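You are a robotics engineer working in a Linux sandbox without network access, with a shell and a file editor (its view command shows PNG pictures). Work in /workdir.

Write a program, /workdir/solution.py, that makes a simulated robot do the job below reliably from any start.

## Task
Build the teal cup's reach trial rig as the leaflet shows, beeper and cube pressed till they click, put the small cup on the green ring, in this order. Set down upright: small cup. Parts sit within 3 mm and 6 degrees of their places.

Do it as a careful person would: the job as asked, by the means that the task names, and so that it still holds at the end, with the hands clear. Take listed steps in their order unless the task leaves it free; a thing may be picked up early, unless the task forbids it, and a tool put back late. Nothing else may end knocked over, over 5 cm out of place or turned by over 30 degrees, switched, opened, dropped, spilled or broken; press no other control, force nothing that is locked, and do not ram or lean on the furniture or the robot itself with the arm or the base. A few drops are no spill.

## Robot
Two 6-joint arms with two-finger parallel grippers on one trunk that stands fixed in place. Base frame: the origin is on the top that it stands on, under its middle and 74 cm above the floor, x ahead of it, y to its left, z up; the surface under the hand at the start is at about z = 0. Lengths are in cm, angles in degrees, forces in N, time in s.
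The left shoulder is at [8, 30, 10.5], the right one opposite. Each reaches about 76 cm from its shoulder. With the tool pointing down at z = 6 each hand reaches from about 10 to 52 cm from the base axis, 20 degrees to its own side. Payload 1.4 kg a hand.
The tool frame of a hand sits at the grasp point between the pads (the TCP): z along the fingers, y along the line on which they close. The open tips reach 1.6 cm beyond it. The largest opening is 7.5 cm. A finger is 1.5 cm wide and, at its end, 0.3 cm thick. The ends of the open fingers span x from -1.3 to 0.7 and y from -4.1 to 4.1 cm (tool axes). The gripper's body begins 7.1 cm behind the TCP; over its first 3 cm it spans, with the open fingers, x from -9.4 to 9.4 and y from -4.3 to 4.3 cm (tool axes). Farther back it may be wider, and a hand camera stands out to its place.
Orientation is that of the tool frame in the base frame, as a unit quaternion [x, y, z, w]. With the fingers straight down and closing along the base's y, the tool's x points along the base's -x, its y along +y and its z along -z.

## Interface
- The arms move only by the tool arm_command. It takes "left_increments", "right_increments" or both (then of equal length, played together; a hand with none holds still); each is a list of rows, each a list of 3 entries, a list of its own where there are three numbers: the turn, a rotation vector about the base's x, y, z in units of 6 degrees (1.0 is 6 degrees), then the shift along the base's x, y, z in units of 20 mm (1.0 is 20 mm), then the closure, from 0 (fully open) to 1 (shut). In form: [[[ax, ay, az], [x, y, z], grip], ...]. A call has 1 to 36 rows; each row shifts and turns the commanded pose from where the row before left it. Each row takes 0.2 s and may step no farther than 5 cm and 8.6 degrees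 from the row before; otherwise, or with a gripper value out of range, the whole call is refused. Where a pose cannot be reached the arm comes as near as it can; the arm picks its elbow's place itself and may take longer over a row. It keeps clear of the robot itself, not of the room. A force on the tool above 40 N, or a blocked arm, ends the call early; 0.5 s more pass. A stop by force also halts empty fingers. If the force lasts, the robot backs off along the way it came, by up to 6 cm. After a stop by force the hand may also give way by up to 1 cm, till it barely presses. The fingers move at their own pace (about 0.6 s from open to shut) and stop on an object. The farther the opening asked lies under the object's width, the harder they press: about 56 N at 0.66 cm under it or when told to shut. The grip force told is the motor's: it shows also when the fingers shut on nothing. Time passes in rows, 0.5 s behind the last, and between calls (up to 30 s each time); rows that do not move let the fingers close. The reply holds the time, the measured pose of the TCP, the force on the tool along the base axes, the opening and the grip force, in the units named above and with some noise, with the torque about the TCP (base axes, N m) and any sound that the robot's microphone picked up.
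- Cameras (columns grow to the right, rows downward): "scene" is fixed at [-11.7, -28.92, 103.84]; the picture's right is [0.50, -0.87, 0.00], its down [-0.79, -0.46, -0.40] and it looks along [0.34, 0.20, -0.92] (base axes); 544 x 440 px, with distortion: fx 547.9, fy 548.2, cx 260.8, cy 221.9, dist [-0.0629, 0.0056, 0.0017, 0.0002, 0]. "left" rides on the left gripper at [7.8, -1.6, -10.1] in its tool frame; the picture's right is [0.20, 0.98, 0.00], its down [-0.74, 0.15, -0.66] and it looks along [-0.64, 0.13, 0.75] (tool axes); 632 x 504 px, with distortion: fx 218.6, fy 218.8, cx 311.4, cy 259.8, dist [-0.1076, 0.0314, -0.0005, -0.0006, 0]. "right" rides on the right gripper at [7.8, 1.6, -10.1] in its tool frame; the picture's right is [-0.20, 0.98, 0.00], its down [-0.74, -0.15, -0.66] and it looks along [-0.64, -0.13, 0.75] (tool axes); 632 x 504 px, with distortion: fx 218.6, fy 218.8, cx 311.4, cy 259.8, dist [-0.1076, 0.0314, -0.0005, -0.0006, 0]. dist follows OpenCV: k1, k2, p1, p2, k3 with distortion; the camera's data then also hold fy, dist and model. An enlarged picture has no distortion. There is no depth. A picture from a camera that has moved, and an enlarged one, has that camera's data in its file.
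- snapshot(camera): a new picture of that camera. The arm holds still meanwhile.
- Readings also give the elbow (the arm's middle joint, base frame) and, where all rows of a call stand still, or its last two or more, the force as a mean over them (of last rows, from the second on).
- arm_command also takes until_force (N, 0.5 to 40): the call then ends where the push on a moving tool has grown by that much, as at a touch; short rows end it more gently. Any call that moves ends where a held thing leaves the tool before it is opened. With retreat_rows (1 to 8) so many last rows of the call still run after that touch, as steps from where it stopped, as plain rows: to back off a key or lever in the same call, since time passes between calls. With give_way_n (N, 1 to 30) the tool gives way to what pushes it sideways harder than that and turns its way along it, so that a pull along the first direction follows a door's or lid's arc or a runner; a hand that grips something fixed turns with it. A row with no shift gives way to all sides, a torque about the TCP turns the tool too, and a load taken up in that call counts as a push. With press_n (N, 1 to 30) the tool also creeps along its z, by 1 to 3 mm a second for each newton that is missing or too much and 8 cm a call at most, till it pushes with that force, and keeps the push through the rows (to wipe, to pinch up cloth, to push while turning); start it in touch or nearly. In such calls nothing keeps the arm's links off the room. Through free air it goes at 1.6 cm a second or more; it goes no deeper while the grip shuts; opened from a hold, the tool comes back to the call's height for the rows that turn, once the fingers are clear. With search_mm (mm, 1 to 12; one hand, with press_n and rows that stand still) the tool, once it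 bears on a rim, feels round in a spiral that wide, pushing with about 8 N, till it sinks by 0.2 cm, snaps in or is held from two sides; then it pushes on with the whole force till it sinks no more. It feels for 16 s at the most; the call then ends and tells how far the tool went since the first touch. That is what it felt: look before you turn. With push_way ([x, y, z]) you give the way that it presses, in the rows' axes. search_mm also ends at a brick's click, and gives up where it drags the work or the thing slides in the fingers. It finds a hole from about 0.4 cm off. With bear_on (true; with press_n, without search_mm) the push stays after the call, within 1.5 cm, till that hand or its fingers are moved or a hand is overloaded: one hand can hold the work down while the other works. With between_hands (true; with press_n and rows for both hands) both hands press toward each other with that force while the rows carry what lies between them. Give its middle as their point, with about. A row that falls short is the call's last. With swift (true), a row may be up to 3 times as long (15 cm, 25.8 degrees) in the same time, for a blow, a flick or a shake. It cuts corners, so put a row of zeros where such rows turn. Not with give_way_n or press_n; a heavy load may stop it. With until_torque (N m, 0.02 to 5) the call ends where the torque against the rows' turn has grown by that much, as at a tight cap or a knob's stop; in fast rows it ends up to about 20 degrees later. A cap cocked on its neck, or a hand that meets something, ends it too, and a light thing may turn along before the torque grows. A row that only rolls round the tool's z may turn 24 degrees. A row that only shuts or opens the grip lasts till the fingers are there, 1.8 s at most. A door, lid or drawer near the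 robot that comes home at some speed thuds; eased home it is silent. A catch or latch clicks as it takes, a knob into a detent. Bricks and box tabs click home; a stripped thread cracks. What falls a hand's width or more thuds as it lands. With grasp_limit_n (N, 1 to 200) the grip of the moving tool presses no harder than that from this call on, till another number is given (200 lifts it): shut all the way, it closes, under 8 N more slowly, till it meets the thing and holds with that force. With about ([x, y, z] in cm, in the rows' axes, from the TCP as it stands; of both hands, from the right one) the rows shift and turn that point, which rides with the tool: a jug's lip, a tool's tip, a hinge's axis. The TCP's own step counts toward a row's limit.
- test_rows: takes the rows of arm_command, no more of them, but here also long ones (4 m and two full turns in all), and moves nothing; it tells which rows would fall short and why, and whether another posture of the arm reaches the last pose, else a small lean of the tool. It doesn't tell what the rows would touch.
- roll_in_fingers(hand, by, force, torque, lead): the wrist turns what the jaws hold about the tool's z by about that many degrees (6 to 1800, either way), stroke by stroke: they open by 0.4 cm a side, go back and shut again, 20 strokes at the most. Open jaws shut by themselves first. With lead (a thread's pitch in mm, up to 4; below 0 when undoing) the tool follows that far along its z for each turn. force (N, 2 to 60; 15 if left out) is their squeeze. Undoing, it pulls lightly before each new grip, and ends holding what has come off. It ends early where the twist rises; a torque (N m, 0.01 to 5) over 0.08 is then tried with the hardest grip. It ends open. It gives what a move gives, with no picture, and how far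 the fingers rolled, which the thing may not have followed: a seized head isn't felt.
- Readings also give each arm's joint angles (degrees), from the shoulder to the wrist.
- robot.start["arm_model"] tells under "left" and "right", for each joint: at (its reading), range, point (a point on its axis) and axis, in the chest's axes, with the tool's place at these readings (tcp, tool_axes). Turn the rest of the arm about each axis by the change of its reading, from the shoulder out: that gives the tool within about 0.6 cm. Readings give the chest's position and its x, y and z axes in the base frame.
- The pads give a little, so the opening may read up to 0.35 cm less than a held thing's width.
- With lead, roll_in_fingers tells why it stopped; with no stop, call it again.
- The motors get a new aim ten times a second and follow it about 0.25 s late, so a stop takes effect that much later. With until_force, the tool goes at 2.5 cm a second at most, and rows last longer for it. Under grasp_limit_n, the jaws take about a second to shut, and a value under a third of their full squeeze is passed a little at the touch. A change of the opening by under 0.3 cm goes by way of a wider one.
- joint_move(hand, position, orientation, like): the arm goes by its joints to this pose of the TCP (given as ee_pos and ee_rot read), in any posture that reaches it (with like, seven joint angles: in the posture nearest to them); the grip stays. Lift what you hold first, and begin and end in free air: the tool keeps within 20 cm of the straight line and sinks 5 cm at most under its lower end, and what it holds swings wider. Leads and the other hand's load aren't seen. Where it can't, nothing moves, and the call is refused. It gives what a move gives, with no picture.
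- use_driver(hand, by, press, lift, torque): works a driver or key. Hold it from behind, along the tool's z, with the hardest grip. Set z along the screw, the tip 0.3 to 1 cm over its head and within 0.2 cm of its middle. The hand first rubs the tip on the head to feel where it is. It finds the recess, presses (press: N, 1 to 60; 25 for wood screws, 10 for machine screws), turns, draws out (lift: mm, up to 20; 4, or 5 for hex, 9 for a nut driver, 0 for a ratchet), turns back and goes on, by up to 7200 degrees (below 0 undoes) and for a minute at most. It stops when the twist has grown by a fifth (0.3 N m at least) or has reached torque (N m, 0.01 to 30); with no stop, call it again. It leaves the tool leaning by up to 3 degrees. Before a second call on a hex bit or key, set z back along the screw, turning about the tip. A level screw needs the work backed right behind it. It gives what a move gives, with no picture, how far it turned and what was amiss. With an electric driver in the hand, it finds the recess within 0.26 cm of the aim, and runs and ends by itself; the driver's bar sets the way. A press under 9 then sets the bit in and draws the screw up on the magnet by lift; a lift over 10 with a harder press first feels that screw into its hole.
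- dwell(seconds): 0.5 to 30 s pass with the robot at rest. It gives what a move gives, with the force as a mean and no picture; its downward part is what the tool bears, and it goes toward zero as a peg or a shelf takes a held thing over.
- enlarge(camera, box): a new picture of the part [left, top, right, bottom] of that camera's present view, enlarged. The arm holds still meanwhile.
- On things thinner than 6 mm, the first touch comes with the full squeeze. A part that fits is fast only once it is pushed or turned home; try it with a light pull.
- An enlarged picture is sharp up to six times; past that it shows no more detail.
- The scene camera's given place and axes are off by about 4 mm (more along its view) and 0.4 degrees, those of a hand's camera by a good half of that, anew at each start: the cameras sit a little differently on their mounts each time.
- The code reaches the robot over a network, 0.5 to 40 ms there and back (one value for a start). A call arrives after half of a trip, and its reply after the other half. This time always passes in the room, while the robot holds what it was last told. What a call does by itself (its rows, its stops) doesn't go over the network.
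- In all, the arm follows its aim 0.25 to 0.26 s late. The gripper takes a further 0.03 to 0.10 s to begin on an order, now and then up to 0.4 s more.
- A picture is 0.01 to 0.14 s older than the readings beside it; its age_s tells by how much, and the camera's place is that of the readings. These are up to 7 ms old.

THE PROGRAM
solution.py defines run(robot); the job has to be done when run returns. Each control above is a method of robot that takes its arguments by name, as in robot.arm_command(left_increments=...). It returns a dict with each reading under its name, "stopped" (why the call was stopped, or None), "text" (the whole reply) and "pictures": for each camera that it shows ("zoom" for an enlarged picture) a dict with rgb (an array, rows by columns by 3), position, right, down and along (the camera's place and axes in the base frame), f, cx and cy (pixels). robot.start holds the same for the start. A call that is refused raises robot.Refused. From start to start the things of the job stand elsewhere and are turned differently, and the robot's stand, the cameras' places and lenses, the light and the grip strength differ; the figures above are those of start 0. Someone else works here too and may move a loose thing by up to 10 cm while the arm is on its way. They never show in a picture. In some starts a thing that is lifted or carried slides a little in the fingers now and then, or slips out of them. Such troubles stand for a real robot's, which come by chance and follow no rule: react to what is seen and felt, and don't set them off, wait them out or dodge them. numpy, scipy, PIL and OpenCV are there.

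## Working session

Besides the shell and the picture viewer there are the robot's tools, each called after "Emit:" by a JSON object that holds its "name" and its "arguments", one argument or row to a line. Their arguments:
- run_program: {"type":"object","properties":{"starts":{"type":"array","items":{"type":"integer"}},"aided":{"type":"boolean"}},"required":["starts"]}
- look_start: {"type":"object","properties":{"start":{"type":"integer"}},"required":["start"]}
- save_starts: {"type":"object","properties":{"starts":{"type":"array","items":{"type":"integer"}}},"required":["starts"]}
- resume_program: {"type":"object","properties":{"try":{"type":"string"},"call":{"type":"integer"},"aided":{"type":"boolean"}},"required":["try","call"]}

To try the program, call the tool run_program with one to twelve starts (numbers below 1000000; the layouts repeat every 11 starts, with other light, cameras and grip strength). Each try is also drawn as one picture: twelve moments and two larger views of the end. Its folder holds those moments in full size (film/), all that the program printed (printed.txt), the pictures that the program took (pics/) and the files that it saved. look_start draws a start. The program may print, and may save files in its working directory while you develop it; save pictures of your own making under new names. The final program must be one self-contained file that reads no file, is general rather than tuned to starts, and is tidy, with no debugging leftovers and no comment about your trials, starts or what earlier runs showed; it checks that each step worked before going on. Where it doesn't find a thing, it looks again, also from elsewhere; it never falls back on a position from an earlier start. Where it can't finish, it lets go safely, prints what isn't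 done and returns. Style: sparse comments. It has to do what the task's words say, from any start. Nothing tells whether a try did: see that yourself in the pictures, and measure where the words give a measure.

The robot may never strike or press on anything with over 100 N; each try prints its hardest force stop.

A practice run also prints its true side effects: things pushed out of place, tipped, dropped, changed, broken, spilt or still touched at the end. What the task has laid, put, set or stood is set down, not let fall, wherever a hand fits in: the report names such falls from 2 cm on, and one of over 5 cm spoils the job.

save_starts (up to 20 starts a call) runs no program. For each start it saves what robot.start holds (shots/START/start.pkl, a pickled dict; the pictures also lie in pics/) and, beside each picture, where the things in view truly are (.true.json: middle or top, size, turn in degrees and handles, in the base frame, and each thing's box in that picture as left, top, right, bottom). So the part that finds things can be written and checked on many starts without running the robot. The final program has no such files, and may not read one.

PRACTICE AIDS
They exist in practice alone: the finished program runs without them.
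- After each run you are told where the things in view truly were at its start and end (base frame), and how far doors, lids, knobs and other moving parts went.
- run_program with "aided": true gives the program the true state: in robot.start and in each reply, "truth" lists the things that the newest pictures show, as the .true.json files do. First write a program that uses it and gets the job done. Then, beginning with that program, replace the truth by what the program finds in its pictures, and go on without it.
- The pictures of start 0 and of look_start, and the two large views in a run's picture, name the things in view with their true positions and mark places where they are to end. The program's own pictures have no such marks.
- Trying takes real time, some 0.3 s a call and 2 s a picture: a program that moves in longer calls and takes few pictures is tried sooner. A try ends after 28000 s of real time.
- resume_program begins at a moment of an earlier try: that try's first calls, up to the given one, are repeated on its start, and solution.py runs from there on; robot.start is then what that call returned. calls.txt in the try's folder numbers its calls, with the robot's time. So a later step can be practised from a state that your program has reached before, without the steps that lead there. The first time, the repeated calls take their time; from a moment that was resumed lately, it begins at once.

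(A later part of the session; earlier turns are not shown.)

```bash
cd /workdir; cat src/e_world.py src/f_plan.py
```

```text
# ---------------------------------------------------------------- what is where

ANCHORS = {"base": slice(22, 25), "board": slice(25, 28)}
PLANAR = [0, 1, 5]
WORK_AREA = np.array([[7.0, -75.0], [41.0, 28.0]])
IN_HAND = spread([0.15, 0.03, 0.15], [0.3, 1.5, 0.3])
ENOUGH = dict(base=0.5, board=0.0, beeper=0.4, post=0.35, screen=0.4, rail=0.4, cube=0.35, cup=0.25)
CONVINCING = 0.2
SCAN_STEP = 0.3
# Tilts at which a part may come to lie, and tilts about some yaw that leave its outline much the same.
RESTS = dict(beeper=(0, 180, 90), post=(0, 90), rail=(0, 90), cube=(0, 90), cup=(0, 90))
SAME_OUTLINE = dict(beeper=[(180, 0)], rail=[(180, 0), (90, 0), (90, 180)], cup=[(180, 0)],
                    cube=[(180, 0), (90, 0), (90, 90), (90, 180), (90, 270)])
OWN_FEET = Thing("feet", frame(), [box(6, y, *size, "hand") for y in (-30, 30) for size in ((9, 22, 0, 2), (8, 8, 0, 12))])


def about(thing, pivot):
    """The matrix that turns twists about a pivot into twists about a thing's origin."""
    return np.block([[np.eye(3), np.cross(pivot - thing.place, np.eye(3)).T], [np.zeros((3, 3)), np.eye(3)]])


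def planar(shift, yaw):
    return spread([shift, shift, 0], [0, 0, yaw])


class World:
    """The things on the table and the arm's errors, kept up to date by a Kalman filter on fits to hand camera pictures."""

    def __init__(self, robot, arm):
        self.robot, self.arm = robot, arm
        self.things, self.held, self.grip, self.first_grip = {}, None, None, None
        self.covariance = np.diag(np.r_[ERROR_SIGMA, np.full(6, 1e-4)] ** 2)
        self.last_q, self.views = arm.q, [View(robot.start["pictures"]["right"])]
        self.eye = inverse(reading_pose(robot.start)) @ self.views[0].told

    @property
    def camera(self):
        return self.arm.now @ self.eye

    def calibrate(self, views):
        """Finds where the camera really sits on the hand, from the fingers in its pictures."""
        tool, solids = tool_frame((0, 0, 50)), hand_shape(self.arm.opening, paint="dark")
        fingers = Thing("fingers", tool, solids[:2] + solids[3:5] + solids[6:])
        fit = Fit(views, tool @ self.eye, [fingers], [fingers], {"camera": np.diag(spread(0.2, 0.2))}, {}).search().refine()
        if fit.support(fingers)[0] > 0.3:
            self.eye = inverse(tool) @ fit.camera

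    def take(self, thing, grasp):
        """The pads centre a thing and square it; only within their plane does it keep its offset from the grasp."""
        offset = twist_between(inverse(grasp), inverse(self.arm.now) @ thing.pose)
        self.grip = self.first_grip = nudged(inverse(grasp), offset * [1, 0, 1, 0, 1, 0])
        thing.carrier, self.held = "camera", thing

    def leave(self, carrier=None):
        self.carry()
        self.held.carrier, self.held = carrier, None

    def carry(self):
        if self.held:
            self.held.pose = self.arm.now @ self.grip

    def put(self, thing, pose):
        for rider in self.things.values():
            if rider.carrier is thing:
                rider.pose = pose @ inverse(thing.pose) @ rider.pose
        thing.pose = pose
        if thing is self.held:
            self.grip = inverse(self.arm.now) @ pose

    def unsettle(self, name, shift, yaw):
        self.covariance[ANCHORS[name], ANCHORS[name]] += np.diag(planar(shift, yaw)[PLANAR] ** 2)

    def ground(self, points, inset=0.0):
        height = 0.0
        for name, top in (("base", PLATE_TOP), ("board", BOARD_TOP)):
            if under := self.things.get(name):
                over = (np.abs(apply(inverse(under.pose), points)[..., :2]) < under.high[:2] - inset).all(-1)
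                height = np.where(over, top, height)
        return height

    def standing(self, thing):
        return frame((*thing.centre[:2], self.ground(thing.centre)), yaw_of(thing.pose))

    def snapshot(self):
        kept = 0.97 * np.exp(-norm(self.arm.q - self.last_q) / 30)
        self.arm.error[REST] *= kept
        self.covariance[REST] *= kept
        self.covariance[:, REST] *= kept
        self.covariance[REST, REST] += np.diag((1 - kept ** 2) * ERROR_SIGMA[REST] ** 2)
        self.last_q, self.views = self.arm.q, [View(self.robot.snapshot(camera="right")["pictures"]["right"])]

    def enlarge(self, points):
        """Adds an enlarged picture of these points to the latest snapshot."""
        view = self.views[0]
        pixels = np.clip(view.project(apply(inverse(self.camera), points)), 0, view.size)
        low, high = pixels.min(0), pixels.max(0)
        size = view.size * np.clip(((high - low + 24) / view.size).max(), 0.2, 0.7)
        corner = np.clip((low + high - size) / 2, 0, view.size - size)
        reply = self.robot.enlarge(camera="right", box=[int(v) for v in (*corner, *(corner + size))])
        self.views.append(View(reply["pictures"]["zoom"]))

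    def hand(self):
        return Thing("hand", self.arm.now, hand_shape(self.arm.opening, 0.08), "camera")

    def fit(self, used, own):
        """A fit to the latest pictures, ready to be run, with the filter's doubts as its shared errors."""
        self.carry()
        root = np.linalg.cholesky(self.covariance + 1e-12 * np.eye(28))
        probes = self.arm.pose(np.tile(self.arm.q, (22, 1)), self.arm.error + 1e-4 * np.eye(22)) @ self.eye
        shared = {"camera": twist_between(self.camera, probes).T / 1e-4 @ root[:22]}
        shared.update({self.things[name]: np.eye(6)[:, PLANAR] @ root[rows] for name, rows in ANCHORS.items() if name in self.things})
        fit = Fit(self.views, self.camera, [*self.things.values(), self.hand()], used, shared, own)
        fit.root = root
        return fit

    def accept(self, fit):
        self.arm.error = self.arm.error + fit.root[:22] @ fit.state[:28]
        self.arm.error[REST] += twist_between(self.arm.now, fit.camera @ inverse(self.eye))
        self.covariance = fit.root @ np.linalg.inv(fit.information)[:28, :28] @ fit.root.T
        if self.held:
            self.grip = inverse(self.arm.now) @ self.held.pose

    @staticmethod
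    def margin(fit, thing, taken=None):
        """By how much the pictures show more of a thing than is needed to believe in it."""
        share, count = fit.support(thing, taken)
        return share - ENOUGH[thing.kind] if count > 8 else -1.0

    def confirm(self, needed, own, helpers=(), wider=None, search=True):
        """Refits things near where they should be, with the wider doubts too if the match is poor.

        If the pictures don't bear them out, nothing is changed and the answer is False.
        """
        best = 0.0, None, None
        for doubts in [own, {**own, **wider}] if wider else [own]:
            fit = self.fit([*needed, *helpers], doubts)
            fit = fit.search().refine() if search else fit.refine((8, 5, 3, 2))
            margin = min(self.margin(fit, thing) for thing in needed)
            if margin > best[0]:
                best = margin + 0.05, fit, fit.state
            fit.undo()
            if margin > CONVINCING:
                break
        _, fit, state = best
        if fit:
            fit.set(state)
            self.accept(fit)
        return fit is not None

    def take_bearings(self, without=None):
        """Corrects the camera's pose by the things that are still where they were."""
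        marks = [t for t in self.things.values() if t is not self.held and t.kind != "cup"]
        marks = [t for t in marks if without is None or without not in (t, t.carrier)]
        fit = self.fit(marks, {t: planar(0.05, 0.3) for t in marks if t.kind not in ANCHORS}).search().refine()
        share, count = np.transpose([fit.support(t) for t in marks])
        if share @ count > 0.45 * max(count.sum(), 40):
            self.accept(fit)
        else:
            fit.undo()

    def in_hand(self, scale=1.0):
        """The ways in which the held thing may have shifted between the pads."""
        self.carry()
        return about(self.held, self.arm.now[:3, 3]) @ np.kron(np.eye(2), self.arm.now[:3, :3]) * IN_HAND * scale

    def scan(self, thing, way, steps, least):
        """Shifts a thing along a way to where the pictures show its ends best. False if they show too little anywhere."""
        self.carry()
        start, results = thing.pose, [(least, 0.0)]
        for shift in SCAN_STEP * np.array(steps):
            self.put(thing, frame(shift * way) @ start)
            fit = self.fit([thing], {thing: self.in_hand(0.8) if thing is self.held else planar(0.12, 0.5)}).refine((4, 2))
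            results.append((fit.support_along(way) - 0.02 * (shift != 0), shift))
            fit.undo()
        share, shift = max(results)
        self.put(thing, frame(shift * way) @ start)
        return share > least

    def find_ends(self, thing, reach):
        """Corrects the place of a long, level thing along its length."""
        size, count = thing.high - thing.low, int(reach / SCAN_STEP)
        way = thing.pose[:3, size.argmax()]
        if size.max() < 10 or abs(way[2]) > 0.5:
            return True
        return self.scan(thing, way, [0], 0.28) or self.scan(thing, way, range(-count, count + 1), 0.26)

    def follow_slide(self):
        """Finds how far the held thing has slid down between the pads since it was taken."""
        down = self.arm.now[2, :3] * [-1, 0, -1]
        steps_so_far = np.clip(np.rint((self.grip - self.first_grip)[:3, 3] @ down / SCAN_STEP), 0, 11)
        self.scan(self.held, self.arm.now[:3, :3] @ down, np.arange(-1, 12) - steps_so_far, 0.08)

    def gap_under(self, thing, pose):
        points = apply(pose, hull_points(thing))
        return (points[:, 2] - self.ground(points, 0.4)).min()

    def grounded(self, thing, pose):
        """The pose at which a thing looks the same in the snapshot, and rests on what is beneath it."""
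        ray = apply(pose, thing.middle) - self.camera[:3, 3]
        return frame(-ray * self.gap_under(thing, pose) / ray[2]) @ pose

    def tell_faces(self, thing):
        """Tries the other ways in which a thing may lie with much the same outline. True if another face is up."""
        options, results = [(thing.pose, 4.0), (self.grounded(thing, thing.levelled()), 0.5)], []
        for k, way in enumerate([(0, 0)] + SAME_OUTLINE.get(thing.kind, [])):
            for pose, tilt in options:
                thing.pose = pose @ thing.tipped(*way)
                doubt = about(thing, thing.centre) * spread([0.3, 0.3, 0.1 + tilt / 20], [tilt, tilt, 4])
                fit = self.fit([thing], {thing: doubt}).search().refine((9, 5, 3, 2))
                share, count = fit.support(thing)
                merit = (share - ENOUGH[thing.kind] + 0.02 * (k == 0) - 0.01 * tilt) * count
                results.append((merit, k > 0, self.camera @ inverse(fit.camera) @ thing.pose))
                fit.undo()
        _, other, thing.pose = max(results, key=lambda result: result[0])
        return other

    def guesses(self, thing, group, area, others):
        """Poses of a thing that the colours in the snapshot suggest, the likeliest first."""
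        flat = [t for t in others if t.kind in ANCHORS]
        known = [t for t in others if t not in flat] + [self.hand(), OWN_FEET]
        maps, found = paint_maps(self.views[0], self.camera, known, flat), []
        height, tilt = PLATE_TOP * (thing.kind not in ANCHORS), 22 * thing.strayed
        bounds = np.c_[area, [0, height], [-tilt, tilt], [-tilt, tilt], [-180, 180]]
        for rest in map(thing.at_rest, RESTS.get(thing.kind, [0]) if thing.strayed else [0]):
            at_origin = [Thing(t.name, rest @ inverse(thing.pose) @ t.pose) for t in group]
            for score, move in likely_poses(self.views[0], self.camera, maps, at_origin, *bounds, 5):
                found.append((score, self.grounded(thing, move @ rest) if height else move))
        return [pose for _, pose in sorted(found, key=lambda pair: -pair[0])]

    def seek(self, thing, group=None, reach=np.inf):
        """Searches the snapshot, within reach of its last place, for a thing or for the group of things that stand on it."""
        group, area = group or [thing], np.clip(thing.centre[:2] + [[-reach], [reach]], *WORK_AREA)
        poses, covariance = {t: t.pose for t in self.things.values()}, self.covariance.copy()
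        others = [t for t in poses if t not in group and thing not in (t, t.carrier)]
        own, least, taken = {t: planar(0.1, 0.5) for t in group if t is not thing}, 0.1, None
        if thing.kind in ANCHORS:
            self.unsettle(thing.name, 0.8, 3.0)
            least = 0.0
        elif thing.strayed:
            taken = KDTree(Outline(self.views[0], self.camera, others, range(len(others)), 1.5).pixels)
        best = -1.0, None, None
        for pose in self.guesses(thing, group, area, others):
            self.put(thing, pose)
            if thing.kind not in ANCHORS:
                own[thing] = about(thing, thing.centre) * (spread([0.6, 0.6, 0.4], [5, 5, 7]) if thing.strayed else planar(0.8, 6))
            fit = self.fit(group + [thing], own).search().refine()
            margins = np.array([self.margin(fit, t, taken) for t in group])
            if (margins > least).mean() > 0.5 and np.median(margins) > best[0]:
                best = np.median(margins), fit, fit.state
            for t, old in poses.items():
                t.pose = old
            if best[0] > CONVINCING:
                break
        _, fit, state = best
        if not fit:
            self.covariance = covariance
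            return False
        fit.set(state)
        self.accept(fit)
        return True


# ---------------------------------------------------------------- keeping clear

ROUND = ("beeper", "cup")
# Middle and half sizes of what is not surveyed: the table, its far side, and the robot's own mast and feet.
FIXTURES = [((0, 0, -5), (200, 200, 5)), ((60, 0, 0), (19, 200, 8)), ((65, 0, 0), (20, 200, 27)),
            ((0, 0, 0), (2, 2, 90)), ((0, 0, 0), (5.5, 5.5, 3)),
            ((6, -30, 0), (4.5, 4.5, 12)), ((6, -30, 0), (5.5, 12, 4)), ((6, 30, 0), (6, 6, 40))]
UPPER_ARM_RADIUS = 3.6


def hand_balls(opening):
    """The gripper and its camera as balls in the tool frame: x, y, z, radius."""
    balls = [(x, y, -7.7, 1.6) for x in (-8.5, -5.9, -3.1, -0.5) for y in (-3, 0, 3)]
    balls += [(-8, 0, -10, 2.2), (-4.4, 0, -11, 3.4), (-4.4, 0, -14, 3.6), (-4.4, 0, -17.5, 4.0)]
    balls += [(8.4, 1.7, -10.8, 2.6), (4.5, 1.2, -11.2, 1.2), (2.3, 0.8, -11.4, 1.2), (0, 0.5, -11.7, 1.2)]
    for z in (1.35, 0.4, -0.8, -2.0, -3.2, -4.4, -5.8):
        front, inner, outer = (np.interp(-z, -FINGER[:, 0], FINGER[:, k]) for k in (1, 3, 4))
        radius = max(0.25, (outer - inner) / 2)
        heel = np.interp(z, (-4.8, 1.56), (-9.9, -0.5))
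        balls += [(x, side * (opening / 2 + inner + radius), z, radius) for side in (-1, 1)
                  for x in np.linspace(front - radius, heel + radius, int((front - heel) / 1.6) + 2)]
    return np.array(balls)


def hull_points(thing):
    counts = np.ceil((thing.high - thing.low) / 1.8).astype(int) + 1
    points = np.stack(np.meshgrid(*map(np.linspace, thing.low, thing.high, counts)), -1).reshape(-1, 3)
    points = points[((points == thing.low) | (points == thing.high)).any(1)]
    if thing.kind in ROUND:
        points[:, :2] /= np.maximum(1, norm(points[:, :2]) / thing.high[0])[:, None]
    return points


class Planner:
    def __init__(self, arm, world):
        self.arm, self.world = arm, world

    def boxes(self, without):
        """Obstacles as boxes: frames, half sizes and the rounding of their upright edges."""
        boxes = [(frame(middle), half, 0) for middle, half in FIXTURES]
        for thing in self.world.things.values():
            if thing is not self.world.held and thing is not without:
                for part in thing.solids if thing.kind in (*ANCHORS, "rail") else [thing]:
                    low, high = (thing.low, thing.high) if part is thing else (part.corners.min(0), part.corners.max(0))
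                    rounded = thing.kind in ROUND or isinstance(part, Tube)
                    boxes.append((thing.pose @ frame((low + high) / 2), (high - low) / 2, rounded * (high - low)[0] / 2))
        return [np.array(column, np.float32) for column in zip(*boxes)]

    def clearances(self, q, opening, without=None):
        """For a stack of postures, how far the arm and what it holds stay from each obstacle."""
        balls = hand_balls(opening)
        if self.world.held:
            load = apply(self.world.grip, hull_points(self.world.held))
            balls = np.vstack([balls, np.c_[load, np.zeros(len(load))]])
        points, _, T = self.arm.true_chain(q)
        links = np.concatenate([np.linspace(points[:, 2], points[:, 3], 6, axis=1), points[:, 4:5]], 1)
        centres = np.concatenate([apply(T[:, None], balls[:, :3]), links], 1).astype(np.float32)
        radii = np.r_[balls[:, 3], np.full(links.shape[1], 3.8)]
        gaps = []
        for pose, half, rounding in zip(*self.boxes(without)):
            out = np.abs((centres - pose[:3, 3]) @ pose[:3, :3]) - half
            side = np.hypot(*np.maximum(out[..., :2] + rounding, 0).T).T - rounding + np.minimum(out[..., :2].max(-1) + rounding, 0)
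            gap = np.hypot(np.maximum(side, 0), np.maximum(out[..., 2], 0)) + np.minimum(np.maximum(side, out[..., 2]), 0)
            gaps.append((gap - radii).min(1))
        upper_arm, out = points[:, 2:3] - points[:, 1:2], centres[:, :len(balls)] - points[:, 1:2]
        along = np.clip((out * upper_arm).sum(-1) / norm(upper_arm) ** 2, 0, 1)
        gaps.append((norm(out - along[..., None] * upper_arm) - UPPER_ARM_RADIUS - balls[:, 3]).min(1))
        return np.transpose(gaps)

    def rate(self, poses, opening, tip=(0, 0, 0), without=None, wary=False):
        """Postures for tool poses, and a cost for falling short, nearing a joint's limit or crowding something.

        If wary, it also wants a way out upward, an elbow that is not tightly folded, and more room from the fixtures.
        """
        q, miss = self.arm.solve(poses, tip)
        margin = np.minimum(q - self.arm.low, self.arm.high - q)
        gaps = self.clearances(q.reshape(-1, 6), opening, without).reshape(miss.shape + (-1,))
        cost = 3 * miss + (np.maximum(1 - margin / 8, 0) ** 2).sum(-1)
        cost += (np.maximum(1.3 - gaps, 0) ** 2).sum(-1) + 20 * np.maximum(0.15 - gaps, 0).max(-1)
        cost += sum(2 * np.exp(-(norm(q - snag) / 20) ** 2) for snag in self.arm.snags)
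        if wary:
            cost += self.arm.solve(raised(poses, 5), start=q)[1] + np.maximum(q[..., 2] - 130, 0) / 3
            cost += np.maximum(3.5 - gaps[..., 1:len(FIXTURES)], 0).max(-1)
        return q, cost

    def route(self, goal, opening):
        """Joint angles that lead to goal clear of everything: straight there if possible, else by one or two detours."""
        start = self.arm.q
        gaps = self.clearances(np.array([start, goal]), opening)
        if gaps[1].min() < -0.5:
            raise Trouble("there is no room for the hand")
        needed = np.minimum(gaps.min(0), 1.8) - 0.2

        def shortfall(path):
            ends = np.vstack([start, path])
            samples = np.vstack([np.linspace(a, b, int(np.abs(b - a).max() / 2) + 3) for a, b in zip(ends, ends[1:])])
            return (needed - self.clearances(samples, opening)).max()

        best = shortfall([goal]), [goal]
        if best[0] <= 0:
            return best[1]
        random = np.random.default_rng(4)
        shares = np.sort(random.choice([0, 0, 0.25, 0.5, 0.75, 1, 1], (400, 2)), axis=1)
        poses = self.arm.pose(start + shares[..., None] * (goal - start))
        scale = random.uniform(0.1, 1, (400, 1, 1))
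        shifts = (random.normal(size=(400, 1, 6)) + 0.4 * random.normal(size=(400, 2, 6))) * scale * spread([7, 7, 0], [0, 0, 15])
        shifts[..., 2] = np.maximum(random.uniform(8, 27, (400, 1)) - poses[..., 2, 3], 0)
        vias, _ = self.arm.solve(nudged(poses, shifts), start=start + shares[..., None] * (goal - start))
        paths = np.concatenate([vias, np.tile(goal, (400, 1, 1))], 1)
        free = (self.clearances(vias.reshape(-1, 6), opening) >= needed).all(1).reshape(-1, 2).all(1)
        length = norm(np.diff(paths, axis=1, prepend=np.tile(start, (400, 1, 1)))).sum(1)
        for path in paths[free][np.argsort(length[free])]:
            best = min(best, (shortfall(path), path), key=lambda pair: pair[0])
            if best[0] <= 0:
                break
        if best[0] > 0.7:
            raise Trouble("no clear way was found for the arm")
        return best[1]

    def viewpoints(self, spot):
        """Postures from which the hand camera looks down on a spot, best first and each from another side."""
        poses = np.array([tool_frame((0, 0, height + spot[2] / 2), yaw, lean)
                          for yaw in range(-90, 121, 30) for lean in (-10, 0, 15, 30, 45) for height in (17.5, 21)])
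        eyes, rays = apply(poses, self.world.eye[:3, 3]) - spot[2] * UP, poses[:, :3, :3] @ np.array([-0.2, 0, 1])
        poses[:, :2, 3] = spot[:2] - (eyes - rays * eyes[:, 2:] / rays[:, 2:])[:, :2]
        q, cost = self.rate(poses, self.arm.opening)
        cost = (cost + norm(q - self.arm.q) / 150 + norm(rays[:, :2]) + 0.5 * np.abs(poses[:, 0, 1])).reshape(8, -1)
        q = q.reshape(8, -1, 6)[np.arange(8), cost.argmin(1)]
        return q[np.argsort(cost.min(1))]

    def free_places(self, thing, count=12):
        """Upright poses on level ground between the things of the job, by the room round them, that many for each yaw."""
        things = self.world.things
        ys = [t.place[1] for t in things.values() if t is not thing]
        poses = np.array([[frame((x, y, 0), yaw_of(things["board"].pose) + yaw) for yaw in range(0, 360, 30)]
                          for x in range(14, 31) for y in np.arange(min(ys), max(ys) + 1)])
        outline = hull_points(thing)
        outline = outline[outline[:, 2] == thing.low[2]] * (1 + 0.8 / thing.high) * [1, 1, 0]
        points = apply(poses[:, :, None], outline)
        heights = self.world.ground(points)
        poses[..., 2, 3] = heights[..., 0]
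        room = np.where(np.ptp(heights, axis=-1) == 0, np.inf, 0)
        for pose, half, _ in zip(*self.boxes(thing)):
            gap = norm(np.maximum(np.abs(apply(inverse(pose), points)) - half, 0)[..., :2]).min(-1)
            room = np.minimum(room, np.where(pose[2, 3] + half[2] > heights[..., 0] + 0.1, gap, np.inf))
        chosen = []
        for spot, yaw in zip(*np.unravel_index(np.argsort(-room, None)[:(room > 0.3).sum()], room.shape)):
            others = [poses[k, j, :2, 3] for k, j in chosen if j == yaw]
            if len(others) < count and all(norm(poses[spot, yaw, :2, 3] - other) > 5 for other in others):
                chosen.append((spot, yaw))
        return np.array([poses[index] for index in chosen]).reshape(-1, 4, 4)
```

```bash
cd /workdir; cat debug.py inject.py sec.sh stat.py; grep -n -i -B6 -A10 "pop" runs/035_start173/debug.txt | cut -c1-260 | head -80
```

```text
# ================= DEBUG (not part of the final program)
import pickle, time, traceback, sys
np.set_printoptions(precision=2, suppress=True, linewidth=200)
LOG = []; STATE = dict(n=0, call=0, truth=None, job=None, pic=0)
def _draw(fit, k):
    v = fit.views[k]; im = v.rgb[:, :, ::-1].astype('u1').copy()
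    for o in fit.found:
        if o.view is v:
            good = (o.quality > 0.3) & (np.abs(o.error()) < 1.2)
            for p, g in zip(o.pixels, good):
                cv2.circle(im, tuple(np.rint(p * 16).astype(int)), 14, (0, 255, 0) if g else (255, 0, 255), -1, cv2.LINE_AA, 4)
    return im
SEEN = {}
def _truth(out):
    STATE['truth'] = out['truth']; job = STATE['job']; held = job and job.world.held
    names = dict(base='trial base', post='slotted post', screen='orange screen', rail='top rail', cube='marker cube', beeper='blue beeper', cup='small cup')
    for t in out['truth']:
        if 'centre' not in t: continue
        c = np.array(t['centre']); old = SEEN.setdefault(t['name'], [])
        if held and names[held.kind] == t['name']: STATE['was'] = t['name'], STATE['call']
        recent = STATE.get('was', (0, 0))[0] == t['name'] and STATE['call'] - STATE['was'][1] < 4
        if not recent and len(old) > (t['name'] == 'slotted post') and min(norm(c - o) for o in old) > 0.45: print('   !! MOVED', STATE['call'], t['name'], old[-1], '->', c, t.get('yaw'), t.get('tilt'))
        old.append(c)
class Spy:
    def __init__(s, r): s.r = r; s.start = r.start; s.Refused = r.Refused
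    def __getattr__(s, name):
        f = getattr(s.r, name)
        def g(**kw):
            out = f(**kw); STATE['call'] += 1
            if out.get('truth'): _truth(out)
            if 'right_contact_force' in out: STATE['reply'] = out
            LOG.append((name, kw, {k: v for k, v in out.items() if k != 'pictures'}))
            extra = [l for l in out.get('text', '').split('\n') if l and not l.startswith(('time', 'left', 'right', 'chest', 'taken')) and 'times; it has' not in l]
            if extra or out.get('stopped'): print('   !!', STATE['call'], name, out.get('stopped'), extra)
            return out
        return g
def _wrap(cls, name, after, before=None):
    f = getattr(cls, name)
    def g(s, *a, **k):
        pre = before(s, *a, **k) if before else None
        out = f(s, *a, **k); after(s, out, pre, *a, **k); return out
    setattr(cls, name, g)
def _rel(job):
    t = job.world.held
    if not t: return ''
    job.world.carry(); S = job.seat(t); d = apply(inverse(S), t.place)
    tw = twist_between(S, t.pose)
    return f'rel {d} tilt {t.pose[:2, 2] / DEG} yaw {wrap(yaw_of(t.pose) - yaw_of(S), PARTS[t.kind].period):.1f}' if norm(d[:2]) < 2 else ''
def _cmd(s, out, pre, aims, *a, **k):
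    LOG.append(('state', s.aim.copy(), s.q.copy(), s.bias.copy(), pre))
    if VERBOSE: print(f'    [{STATE["call"]}] {sys._getframe(3).f_code.co_name if sys._getframe(2).f_code.co_name=="follow" else sys._getframe(2).f_code.co_name} at {s.now[:3,3]} lead {s.aim - s.q} F {np.array(STATE['reply']['right_contact_force'])} w {s.opening} {_rel(STATE["job"])}')
_wrap(Arm, 'command', _cmd, lambda s, *a, **k: (s.aim.copy(), s.q.copy()))
def _refine(s, out, pre, *a, **k):
    if STATE.get('quiet'): return
    STATE['n'] += 1
    txt = ' '.join(f'{s.things[k].name}:{s.support(s.things[k])[0]:.2f}/{s.support(s.things[k])[1]:.0f}' for k in s.used)
    tw = twist_between(s.first['camera'], s.camera)
    print(f'  fit{STATE["n"]} [{STATE["call"]}] v{len(s.views)} {txt} dcam {tw[:3]} {tw[3:] / DEG}')
    cv2.imwrite(f'fit{STATE["n"]:03d}.jpg', _draw(s, len(s.views) - 1))
_wrap(Fit, 'refine', _refine)
def _accept(s, out, pre, fit):
    if s.held and norm(twist_between(pre, s.grip) / spread(0.45, 4)) > 1: print('   !! SLID', s.held.name, twist_between(pre, s.grip) / spread(1, 1))
    if s.held: print('     grip', s.grip[:3, 3], 'd', twist_between(pre, s.grip) / spread(1, 1), _rel(STATE['job']))
_wrap(World, 'accept', _accept, lambda s, fit: s.grip)
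def _snap(s, out, pre):
    a = s.arm; LOG.append(('world', STATE['call'], dict(q=a.q.copy(), error=a.error.copy(), cov=s.covariance.copy(), eye=s.eye, opening=a.opening, grip=s.grip, held=s.held and s.held.name,
        things={n: (t.pose, getattr(t.carrier, 'name', t.carrier)) for n, t in s.things.items()})))
_wrap(World, 'snapshot', _snap)
def _say(tag):
    def f(s, *a, **k): print(f'== {tag} {a[0].name if a else ""} call {STATE["call"]} t={STATE["reply"]["time"]} cpu={time.process_time():.0f}')
    return f
def _placed(s, out, pre, t):
    S = s.seat(t); print('   placed', t.name, apply(inverse(S), t.place), t.pose[:2, 2] / DEG, 'err', s.arm.error[:10])
    if t.name.split()[0] == STOP_AFTER and (t.kind != 'post' or all(s.things[n].carrier is s.things['base'] for n in s.sockets)): raise SystemExit
_wrap(Job, 'pick', lambda *a, **k: None, _say('pick')); _wrap(Job, 'place', lambda *a, **k: None, _say('place')); _wrap(Job, 'mount', _placed)
_wrap(Job, 'insert', lambda s, out, pre, *a: print('   inserted', out))
_wrap(Job, 'set_down', lambda s, out, pre, *a: print('   inserted', out))
_wrap(Job, 'recover', lambda *a, **k: None, lambda s: print('   !! recover', STATE['call']))
_wrap(Job, 'look_at', lambda *a, **k: None, lambda s, *a: print('   !! look_at', STATE['call']) if s.sockets else None)
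def _slide(s, out, pre):
    STATE['quiet'] = False; d = norm(s.grip[:3, 3] - pre[:3, 3])
    if d > 0.1: print('   !! SCAN', STATE['call'], s.held.name, round(d, 1))
_wrap(World, 'follow_slide', _slide, lambda s: (STATE.update(quiet=True), s.grip)[1])
def _ends(s, out, pre, t, reach):
    STATE['quiet'] = False; d = norm(t.place - pre)
    if d > 0.1 or not out: print('   !! ENDS', STATE['call'], t.name, reach, out, round(d, 1))
_wrap(World, 'find_ends', _ends, lambda s, t, r: (STATE.update(quiet=True), s.carry(), t.place.copy())[2])
_wrap(Job, 'find', lambda *a, **k: None, lambda s, t: print('   !! find', t.name))
def _surveyed(s, *a, **k): print({n: (t.place.round(1).tolist(), round(yaw_of(t.pose))) for n, t in s.things.items()})
_wrap(Job, 'survey', _surveyed)
_wrap(Job, 'choose_grasp', lambda s, out, pre, t: print('   grasp yaw', round(np.arctan2(-(t.pose @ out)[0, 1], (t.pose @ out)[1, 1]) / DEG), 'lean', round(-np.arcsin(out[2, 0]) / DEG)))
_wrap(Job, '__init__', lambda s, *a, **k: STATE.update(job=s))
_run = run
def run(robot):
    out = sys.stdout; sys.stdout = open('debug.txt', 'w'); end = 'OK'
    try: _run(Spy(robot))
    except SystemExit: pass
    except Exception as e: traceback.print_exc(file=sys.stdout); end = repr(e)
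    finally:
        pickle.dump((LOG, {k: v for k, v in robot.start.items() if k != 'pictures'}), open('log.pkl', 'wb'))
        sys.stdout.close(); sys.stdout = out; print(end, ''.join(l[:120] for l in open('debug.txt') if ('!!' in l or 'Setback' in l or l.startswith(('Stopped', 'Not in'))) and 'heard: snap' not in l and 'look_at' not in l and 'recover' not in l and 'SCAN' not in l and 'left the fingers' not in l)[:1500])

# ================= FAULT INJECTION (practice only)
_rng = np.random.default_rng(); _count = {}
def _drop(s, thing):
    arm, world = s.arm, s.world
    a, b = thing.place.copy(), s.things['base'].place
    for _ in range(600):
        p = a + _rng.uniform(0.2, 1.2) * (b - a) + _rng.normal(size=3) * 3
        p[2] = world.ground(p) + _rng.uniform(1.5, 3.5) + 1.0
        T = arm.now @ frame(s.tip); yaw = np.arctan2(-T[0, 1], T[1, 1]) / DEG + _rng.normal() * 20
        tilt = _rng.uniform(*TILTS.get(thing.kind, (10, 30) if thing.kind == 'post' else (45, 85)))
        pose = frame(p, yaw) @ tool_frame((0, 0, 0), 0, -np.arcsin(inverse(world.grip)[2, 0]) / DEG + tilt * _rng.choice([1, -1])) @ frame(-apply(world.grip, thing.middle))
        if thing.kind == 'rail': pose = frame(p, yaw) @ tool_frame((0, 0, 0), 0, 0, tilt * _rng.choice([1, -1])) @ frame(-apply(world.grip, thing.middle))
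        pose = raised(pose, thing.middle[2] * np.cos(tilt * DEG))
        q, cost = s.planner.rate(pose[None], 7.5)
        if cost[0] < 0.6 and pose[2, 2] < -0.35: break
    else: raise Trouble('no drop pose')
    s.travel(q[0]); print('   !! DROP', thing.name, STATE['call'], p.round(1), round(tilt))
    arm.jaws(7.5); arm.straight(raised(arm.now, 5)); arm.jaws(0); s.turn = None
_place = Job.place
def place(s, thing):
    k = _count[thing.kind] = _count.get(thing.kind, 0) + 1
    if k <= DROPS.get(thing.kind, 0):
        _drop(s, thing); s.keep_hold()
    _place(s, thing)
Job.place = place
def scatter(s):
    s.park_left_arm(); s.survey(); s.assign_sockets(); s.scout(s.things['beeper'])
    s.things['rail'].pose0 = None; _seat = s.seat; s.seat = lambda t: s.things['base'].pose @ frame((0, 0, 6)) if t.kind == 'cube' else _seat(t)
    for name in ('beeper', 'cube', *s.sockets, 'cup'):
        t = s.things[name]
        try:
            s.pick(t); _drop(s, t); s.recover(); s.arm.jaws(6)
            for rank in (0, 1): s.look_at(t.centre, rank); s.world.take_bearings(t); print('   !! DATA', STATE['call'], name)
            u = _true(t)
            if u:
                t.pose = frame((*u[0][:2], 0)); s.look_at(np.array(u[0]), 0); s.world.take_bearings(t); print('   !! DATA', STATE['call'], name)
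                s.world.enlarge(np.array(u[0]) + 1.0 * t.radius * np.vstack([np.eye(3), -np.eye(3)]))
                if s.world.seek(t): print('   !! SEEK', t.centre.round(1), round(tilt_of(t.pose)), 'true', u)
                else: print('   !! NOSEEK true', u)
        except (Trouble, Lost) as e: 
            print('   !! FAIL', e); s.recover()
            if s.world.held: s.put_down(*s.origin)
if DROPS.get('scatter'): Job.build = scatter
def _true(t):
    names = dict(post='slotted post', screen='orange screen', rail='top rail', cube='marker cube', beeper='blue beeper', cup='small cup')
    c = [u for u in STATE['truth'] or [] if u['name'] == names[t.kind]]
    if not c: return None
    u = min(c, key=lambda u: norm(np.array(u['centre']) - t.centre)); return u['centre'], u.get('yaw'), u.get('tilt')
_wrap(Job, 'examine', lambda s, out, pre, t: print('   !! EXAM', STATE['call'], t.name, t.centre.round(1), round(tilt_of(t.pose)), t.strayed, 'true', _true(t)))
_wrap(Job, 'choose_righting', lambda s, out, pre, t: print('   !! RIGHT', round(-np.arcsin((t.pose @ out[0])[2, 0]) / DEG), '>', round(-np.arcsin((out[2] @ out[0])[2, 0]) / DEG), 'at', out[2][:3, 3].round(), 'tilt', round(tilt_of(out[2]))))
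if DROPS.get('shift'):
    _pick = Job.pick; _shifted = set()
    def pick(s, t):
        if t.name not in _shifted and t.kind in DROPS['shift'].split():
            _shifted.add(t.name)
            for _ in range(300):
                a = _rng.uniform(0, 2 * np.pi); d = _rng.uniform(2, 9.5) * np.array([np.cos(a), np.sin(a), 0]); yaw = _rng.uniform(-15, 15)
                if t.kind == 'screen': d, yaw = t.pose[:3, 0] * _rng.uniform(1, 4) * _rng.choice([-1, 1]), 0
                if t.kind == 'rail': d, yaw = t.pose[:3, 0] * _rng.uniform(1, 9) * _rng.choice([-1, 1]) + t.pose[:3, 1] * _rng.normal(), yaw / 4
                new = frame(t.place + d, yaw_of(t.pose) + yaw); P = apply(new, hull_points(t))
                free = all(norm(P[:, None, :2] - apply(o.pose, hull_points(o))[:, :2]).min() > 1.2 for o in s.things.values() if o is not t and (o.kind != 'board' or t.kind == 'cup'))
                if free and s.world.ground(new[:3, 3]) == s.world.ground(t.place) and 12 < new[0, 3] < 34: break
            print('   !! SHIFT', t.name, d.round(1), round(yaw)); t.pose = new
        _pick(s, t)
    Job.pick = pick
def lay(s, t):
    best = []; cube = s.things['cube']; upright = _rng.uniform() < 0.35
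    if upright: P = np.array([frame(cube.place, yaw_of(t.pose) + y) @ frame((_rng.normal() * 0.7, d * 3.55, 0)) for y in (0, 180) for d in (-1, 1)]); P = P[norm(P[:, :3, 3] - t.place) < 6]
    else: P = np.array([p @ frame(_rng.normal(size=3) * [1, 1, 0] * 1.2, _rng.normal() * 8) for p in s.planner.free_places(t) if norm(p[:3, 3] - t.place) < 28 for _ in range(2)])
    for yaw in (90, 270):
        for flip in (0, 180):
            for lean in range(-40, 41, 10):
                g = tool_frame((0, 0, 2.7), yaw, lean) @ frame(-1.15 * UP)
                c = s.planner.rate((t.pose @ frame(yaw=flip) @ g)[None], 3, wary=True)[1][0]
                if c > 5: continue
                R = P @ t.at_rest(0 if upright else 62); c2 = s.planner.rate(R @ g, 3, without=t, wary=True)[1]
                best += [(c + x + _rng.uniform(0, 1.5), flip, g, r) for x, r in zip(c2, R)]
    c, flip, g, rest = min(best, key=lambda b: b[0]); t.pose = t.pose @ frame(yaw=flip); print('   !! LAY', round(c, 1), rest[:3, 3].round(1), rest[:3, 2].round(1))
    s.width, s.rest = PEG_WIDTH, rest
    if not s.close_in(t, g): return
    s.origin = t.pose, t.carrier; s.world.take(t, g); s.arm.jaws(0); s.lift(t, 3); s.put_down(rest, None)
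    t.pose, t.strayed, s.rest = s.world.standing(t), True, None
_mount = Job.mount
def mount(s, t):
    if t.kind == 'rail' and DROPS.pop('lay', 0): lay(s, t)
    _mount(s, t)
Job.mount = mount
#!/bin/bash
# sec.sh run from to
sed -n "/== $2/,/== $3/p" /workdir/runs/$1/debug.txt | grep -v '^     grip.*XX' | sed 's/ lead \[[^]]*\]//; s/ dcam.*//; s/ [a-z]*\( [12]\)\?:[0-9.]*\/[0-9]\b//g; s/ err .*//; s/  */ /g; s/\[ /[/g; s/ at \[[^]]*\]//; s/grip \[[^]]*\] d \[[^]]*\]/ ->/; s/beeper:[^ ]* //; s/ w [0-9.]* / /' | cut -c1-130
import sys,re,glob
for d in sorted(sum((glob.glob('/workdir/runs/'+a+'*') for a in sys.argv[1:]),[])):
    f=d+'/debug.txt'
    try: T=open(f).read()
    except: T=open(d+'/printed.txt').read()
    out=[]
    for sec in T.split('== ')[1:]:
        if sec.startswith('place'):
            name=sec.split(' call')[0][6:]; m=re.search(r'placed [a-z]+ ?\d? ?\[([^\]]*)\]',sec)
            z=float(m.group(1).split()[2]) if m else float('nan')
            out.append(f"{name[:4]}:v{len(re.findall(r'fit.* v2',sec))}n{sec.count('] nudge')}i{sec.count('inserted')}{'s' if 'snap' in sec else ''}/{z:.2f}")
    print(d.split('/')[-1],' '.join(out))
38-    [22] nudge at [ 21.51 -30.15   4.72] lead [ 0.32  0.19 -0.15 -0.    0.04 -0.35] F [-0.7 -0.2  0.3] w 3.85 rel [-0.01 -0.05  0.83] tilt [ 0.53 -0.22] yaw 2.5
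39-    [23] nudge at [ 21.52 -30.16   4.73] lead [ 0.07 -0.57 -0.01 -0.09 -0.14 -0.55] F [ 1.   0.  -0.3] w 3.85 rel [-0.   -0.04  0.84] tilt [ 0.43 -0.24] yaw 2.8
40-    [24] nudge at [ 21.49 -30.13   4.05] lead [ 0.05 -0.01  0.69 -0.83 -0.05 -0.29] F [1.4 0.7 3.1] w 3.85 rel [-0.04 -0.05  0.15] tilt [-0.18 -0.43] yaw 2.8
41-    [25] push at [ 21.48 -30.07   4.03] lead [-0.    0.28  0.74 -1.05 -0.74 -0.31] F [ 1.  -0.2  4.2] w 3.85 rel [-0.1  -0.05  0.14] tilt [-0.18 -0.52] yaw 2.8
42-   !! 26 arm_command None ['heard: snap']
43-    [26] push at [ 21.48 -30.05   4.  ] lead [ 0.02  1.05  1.27 -1.87 -1.49 -0.24] F [ 0.4  0.4 10.2] w 3.85 rel [-0.12 -0.04  0.11] tilt [-0.46 -0.59] yaw 2.8
44:   !! 27 arm_command None ['heard: pop']
45-    [27] push at [ 21.47 -30.09   4.03] lead [ 0.11 -0.07  0.22 -0.39 -0.38 -0.23] F [-0.2  0.2  2.3] w 3.85 rel [-0.08 -0.05  0.14] tilt [-0.45 -0.48] yaw 2.8
46-   inserted True
47-    [28] jaws at [ 21.46 -30.09   4.03] lead [ 0.1  -0.06  0.2  -0.41 -0.38 -0.13] F [0.2 0.  0.7] w 5.36 
48-    [29] straight at [ 21.36 -30.1    7.42] lead [-0.03 -0.19 -0.64  0.19 -0.23 -0.16] F [-0.2  0.1 -0.9] w 5.36 
49-  fit16 [30] v1 base:0.82/271 beeper:0.83/60 dcam [ 0.   -0.02  0.  ] [ 0.03  0.01 -0.06]
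50-   placed beeper [-0.01  0.01  0.01] [0.03 0.04] err [-0.42 -0.38  0.88 -0.21 -1.26 -0.51  0.07 -0.04  0.63  0.64]
51-== pick post 2 call 30 t=63.7 cpu=34
52-   grasp yaw -12 lean 25
53-    [31] travel at [20.98 -0.94 15.18] lead [ 0.08 -0.89  0.53  0.46  0.44  0.55] F [1.3 1.4 1.4] w 4.15 
54-  fit17 [32] v1 board:0.53/75 post 1:0.75/70 post 2:0.61/85 cube:0.74/106 screen:0.79/38 rail:0.68/45 dcam [-0.09  0.37 -0.06] [ 0.37 -0.07 -0.21]
```

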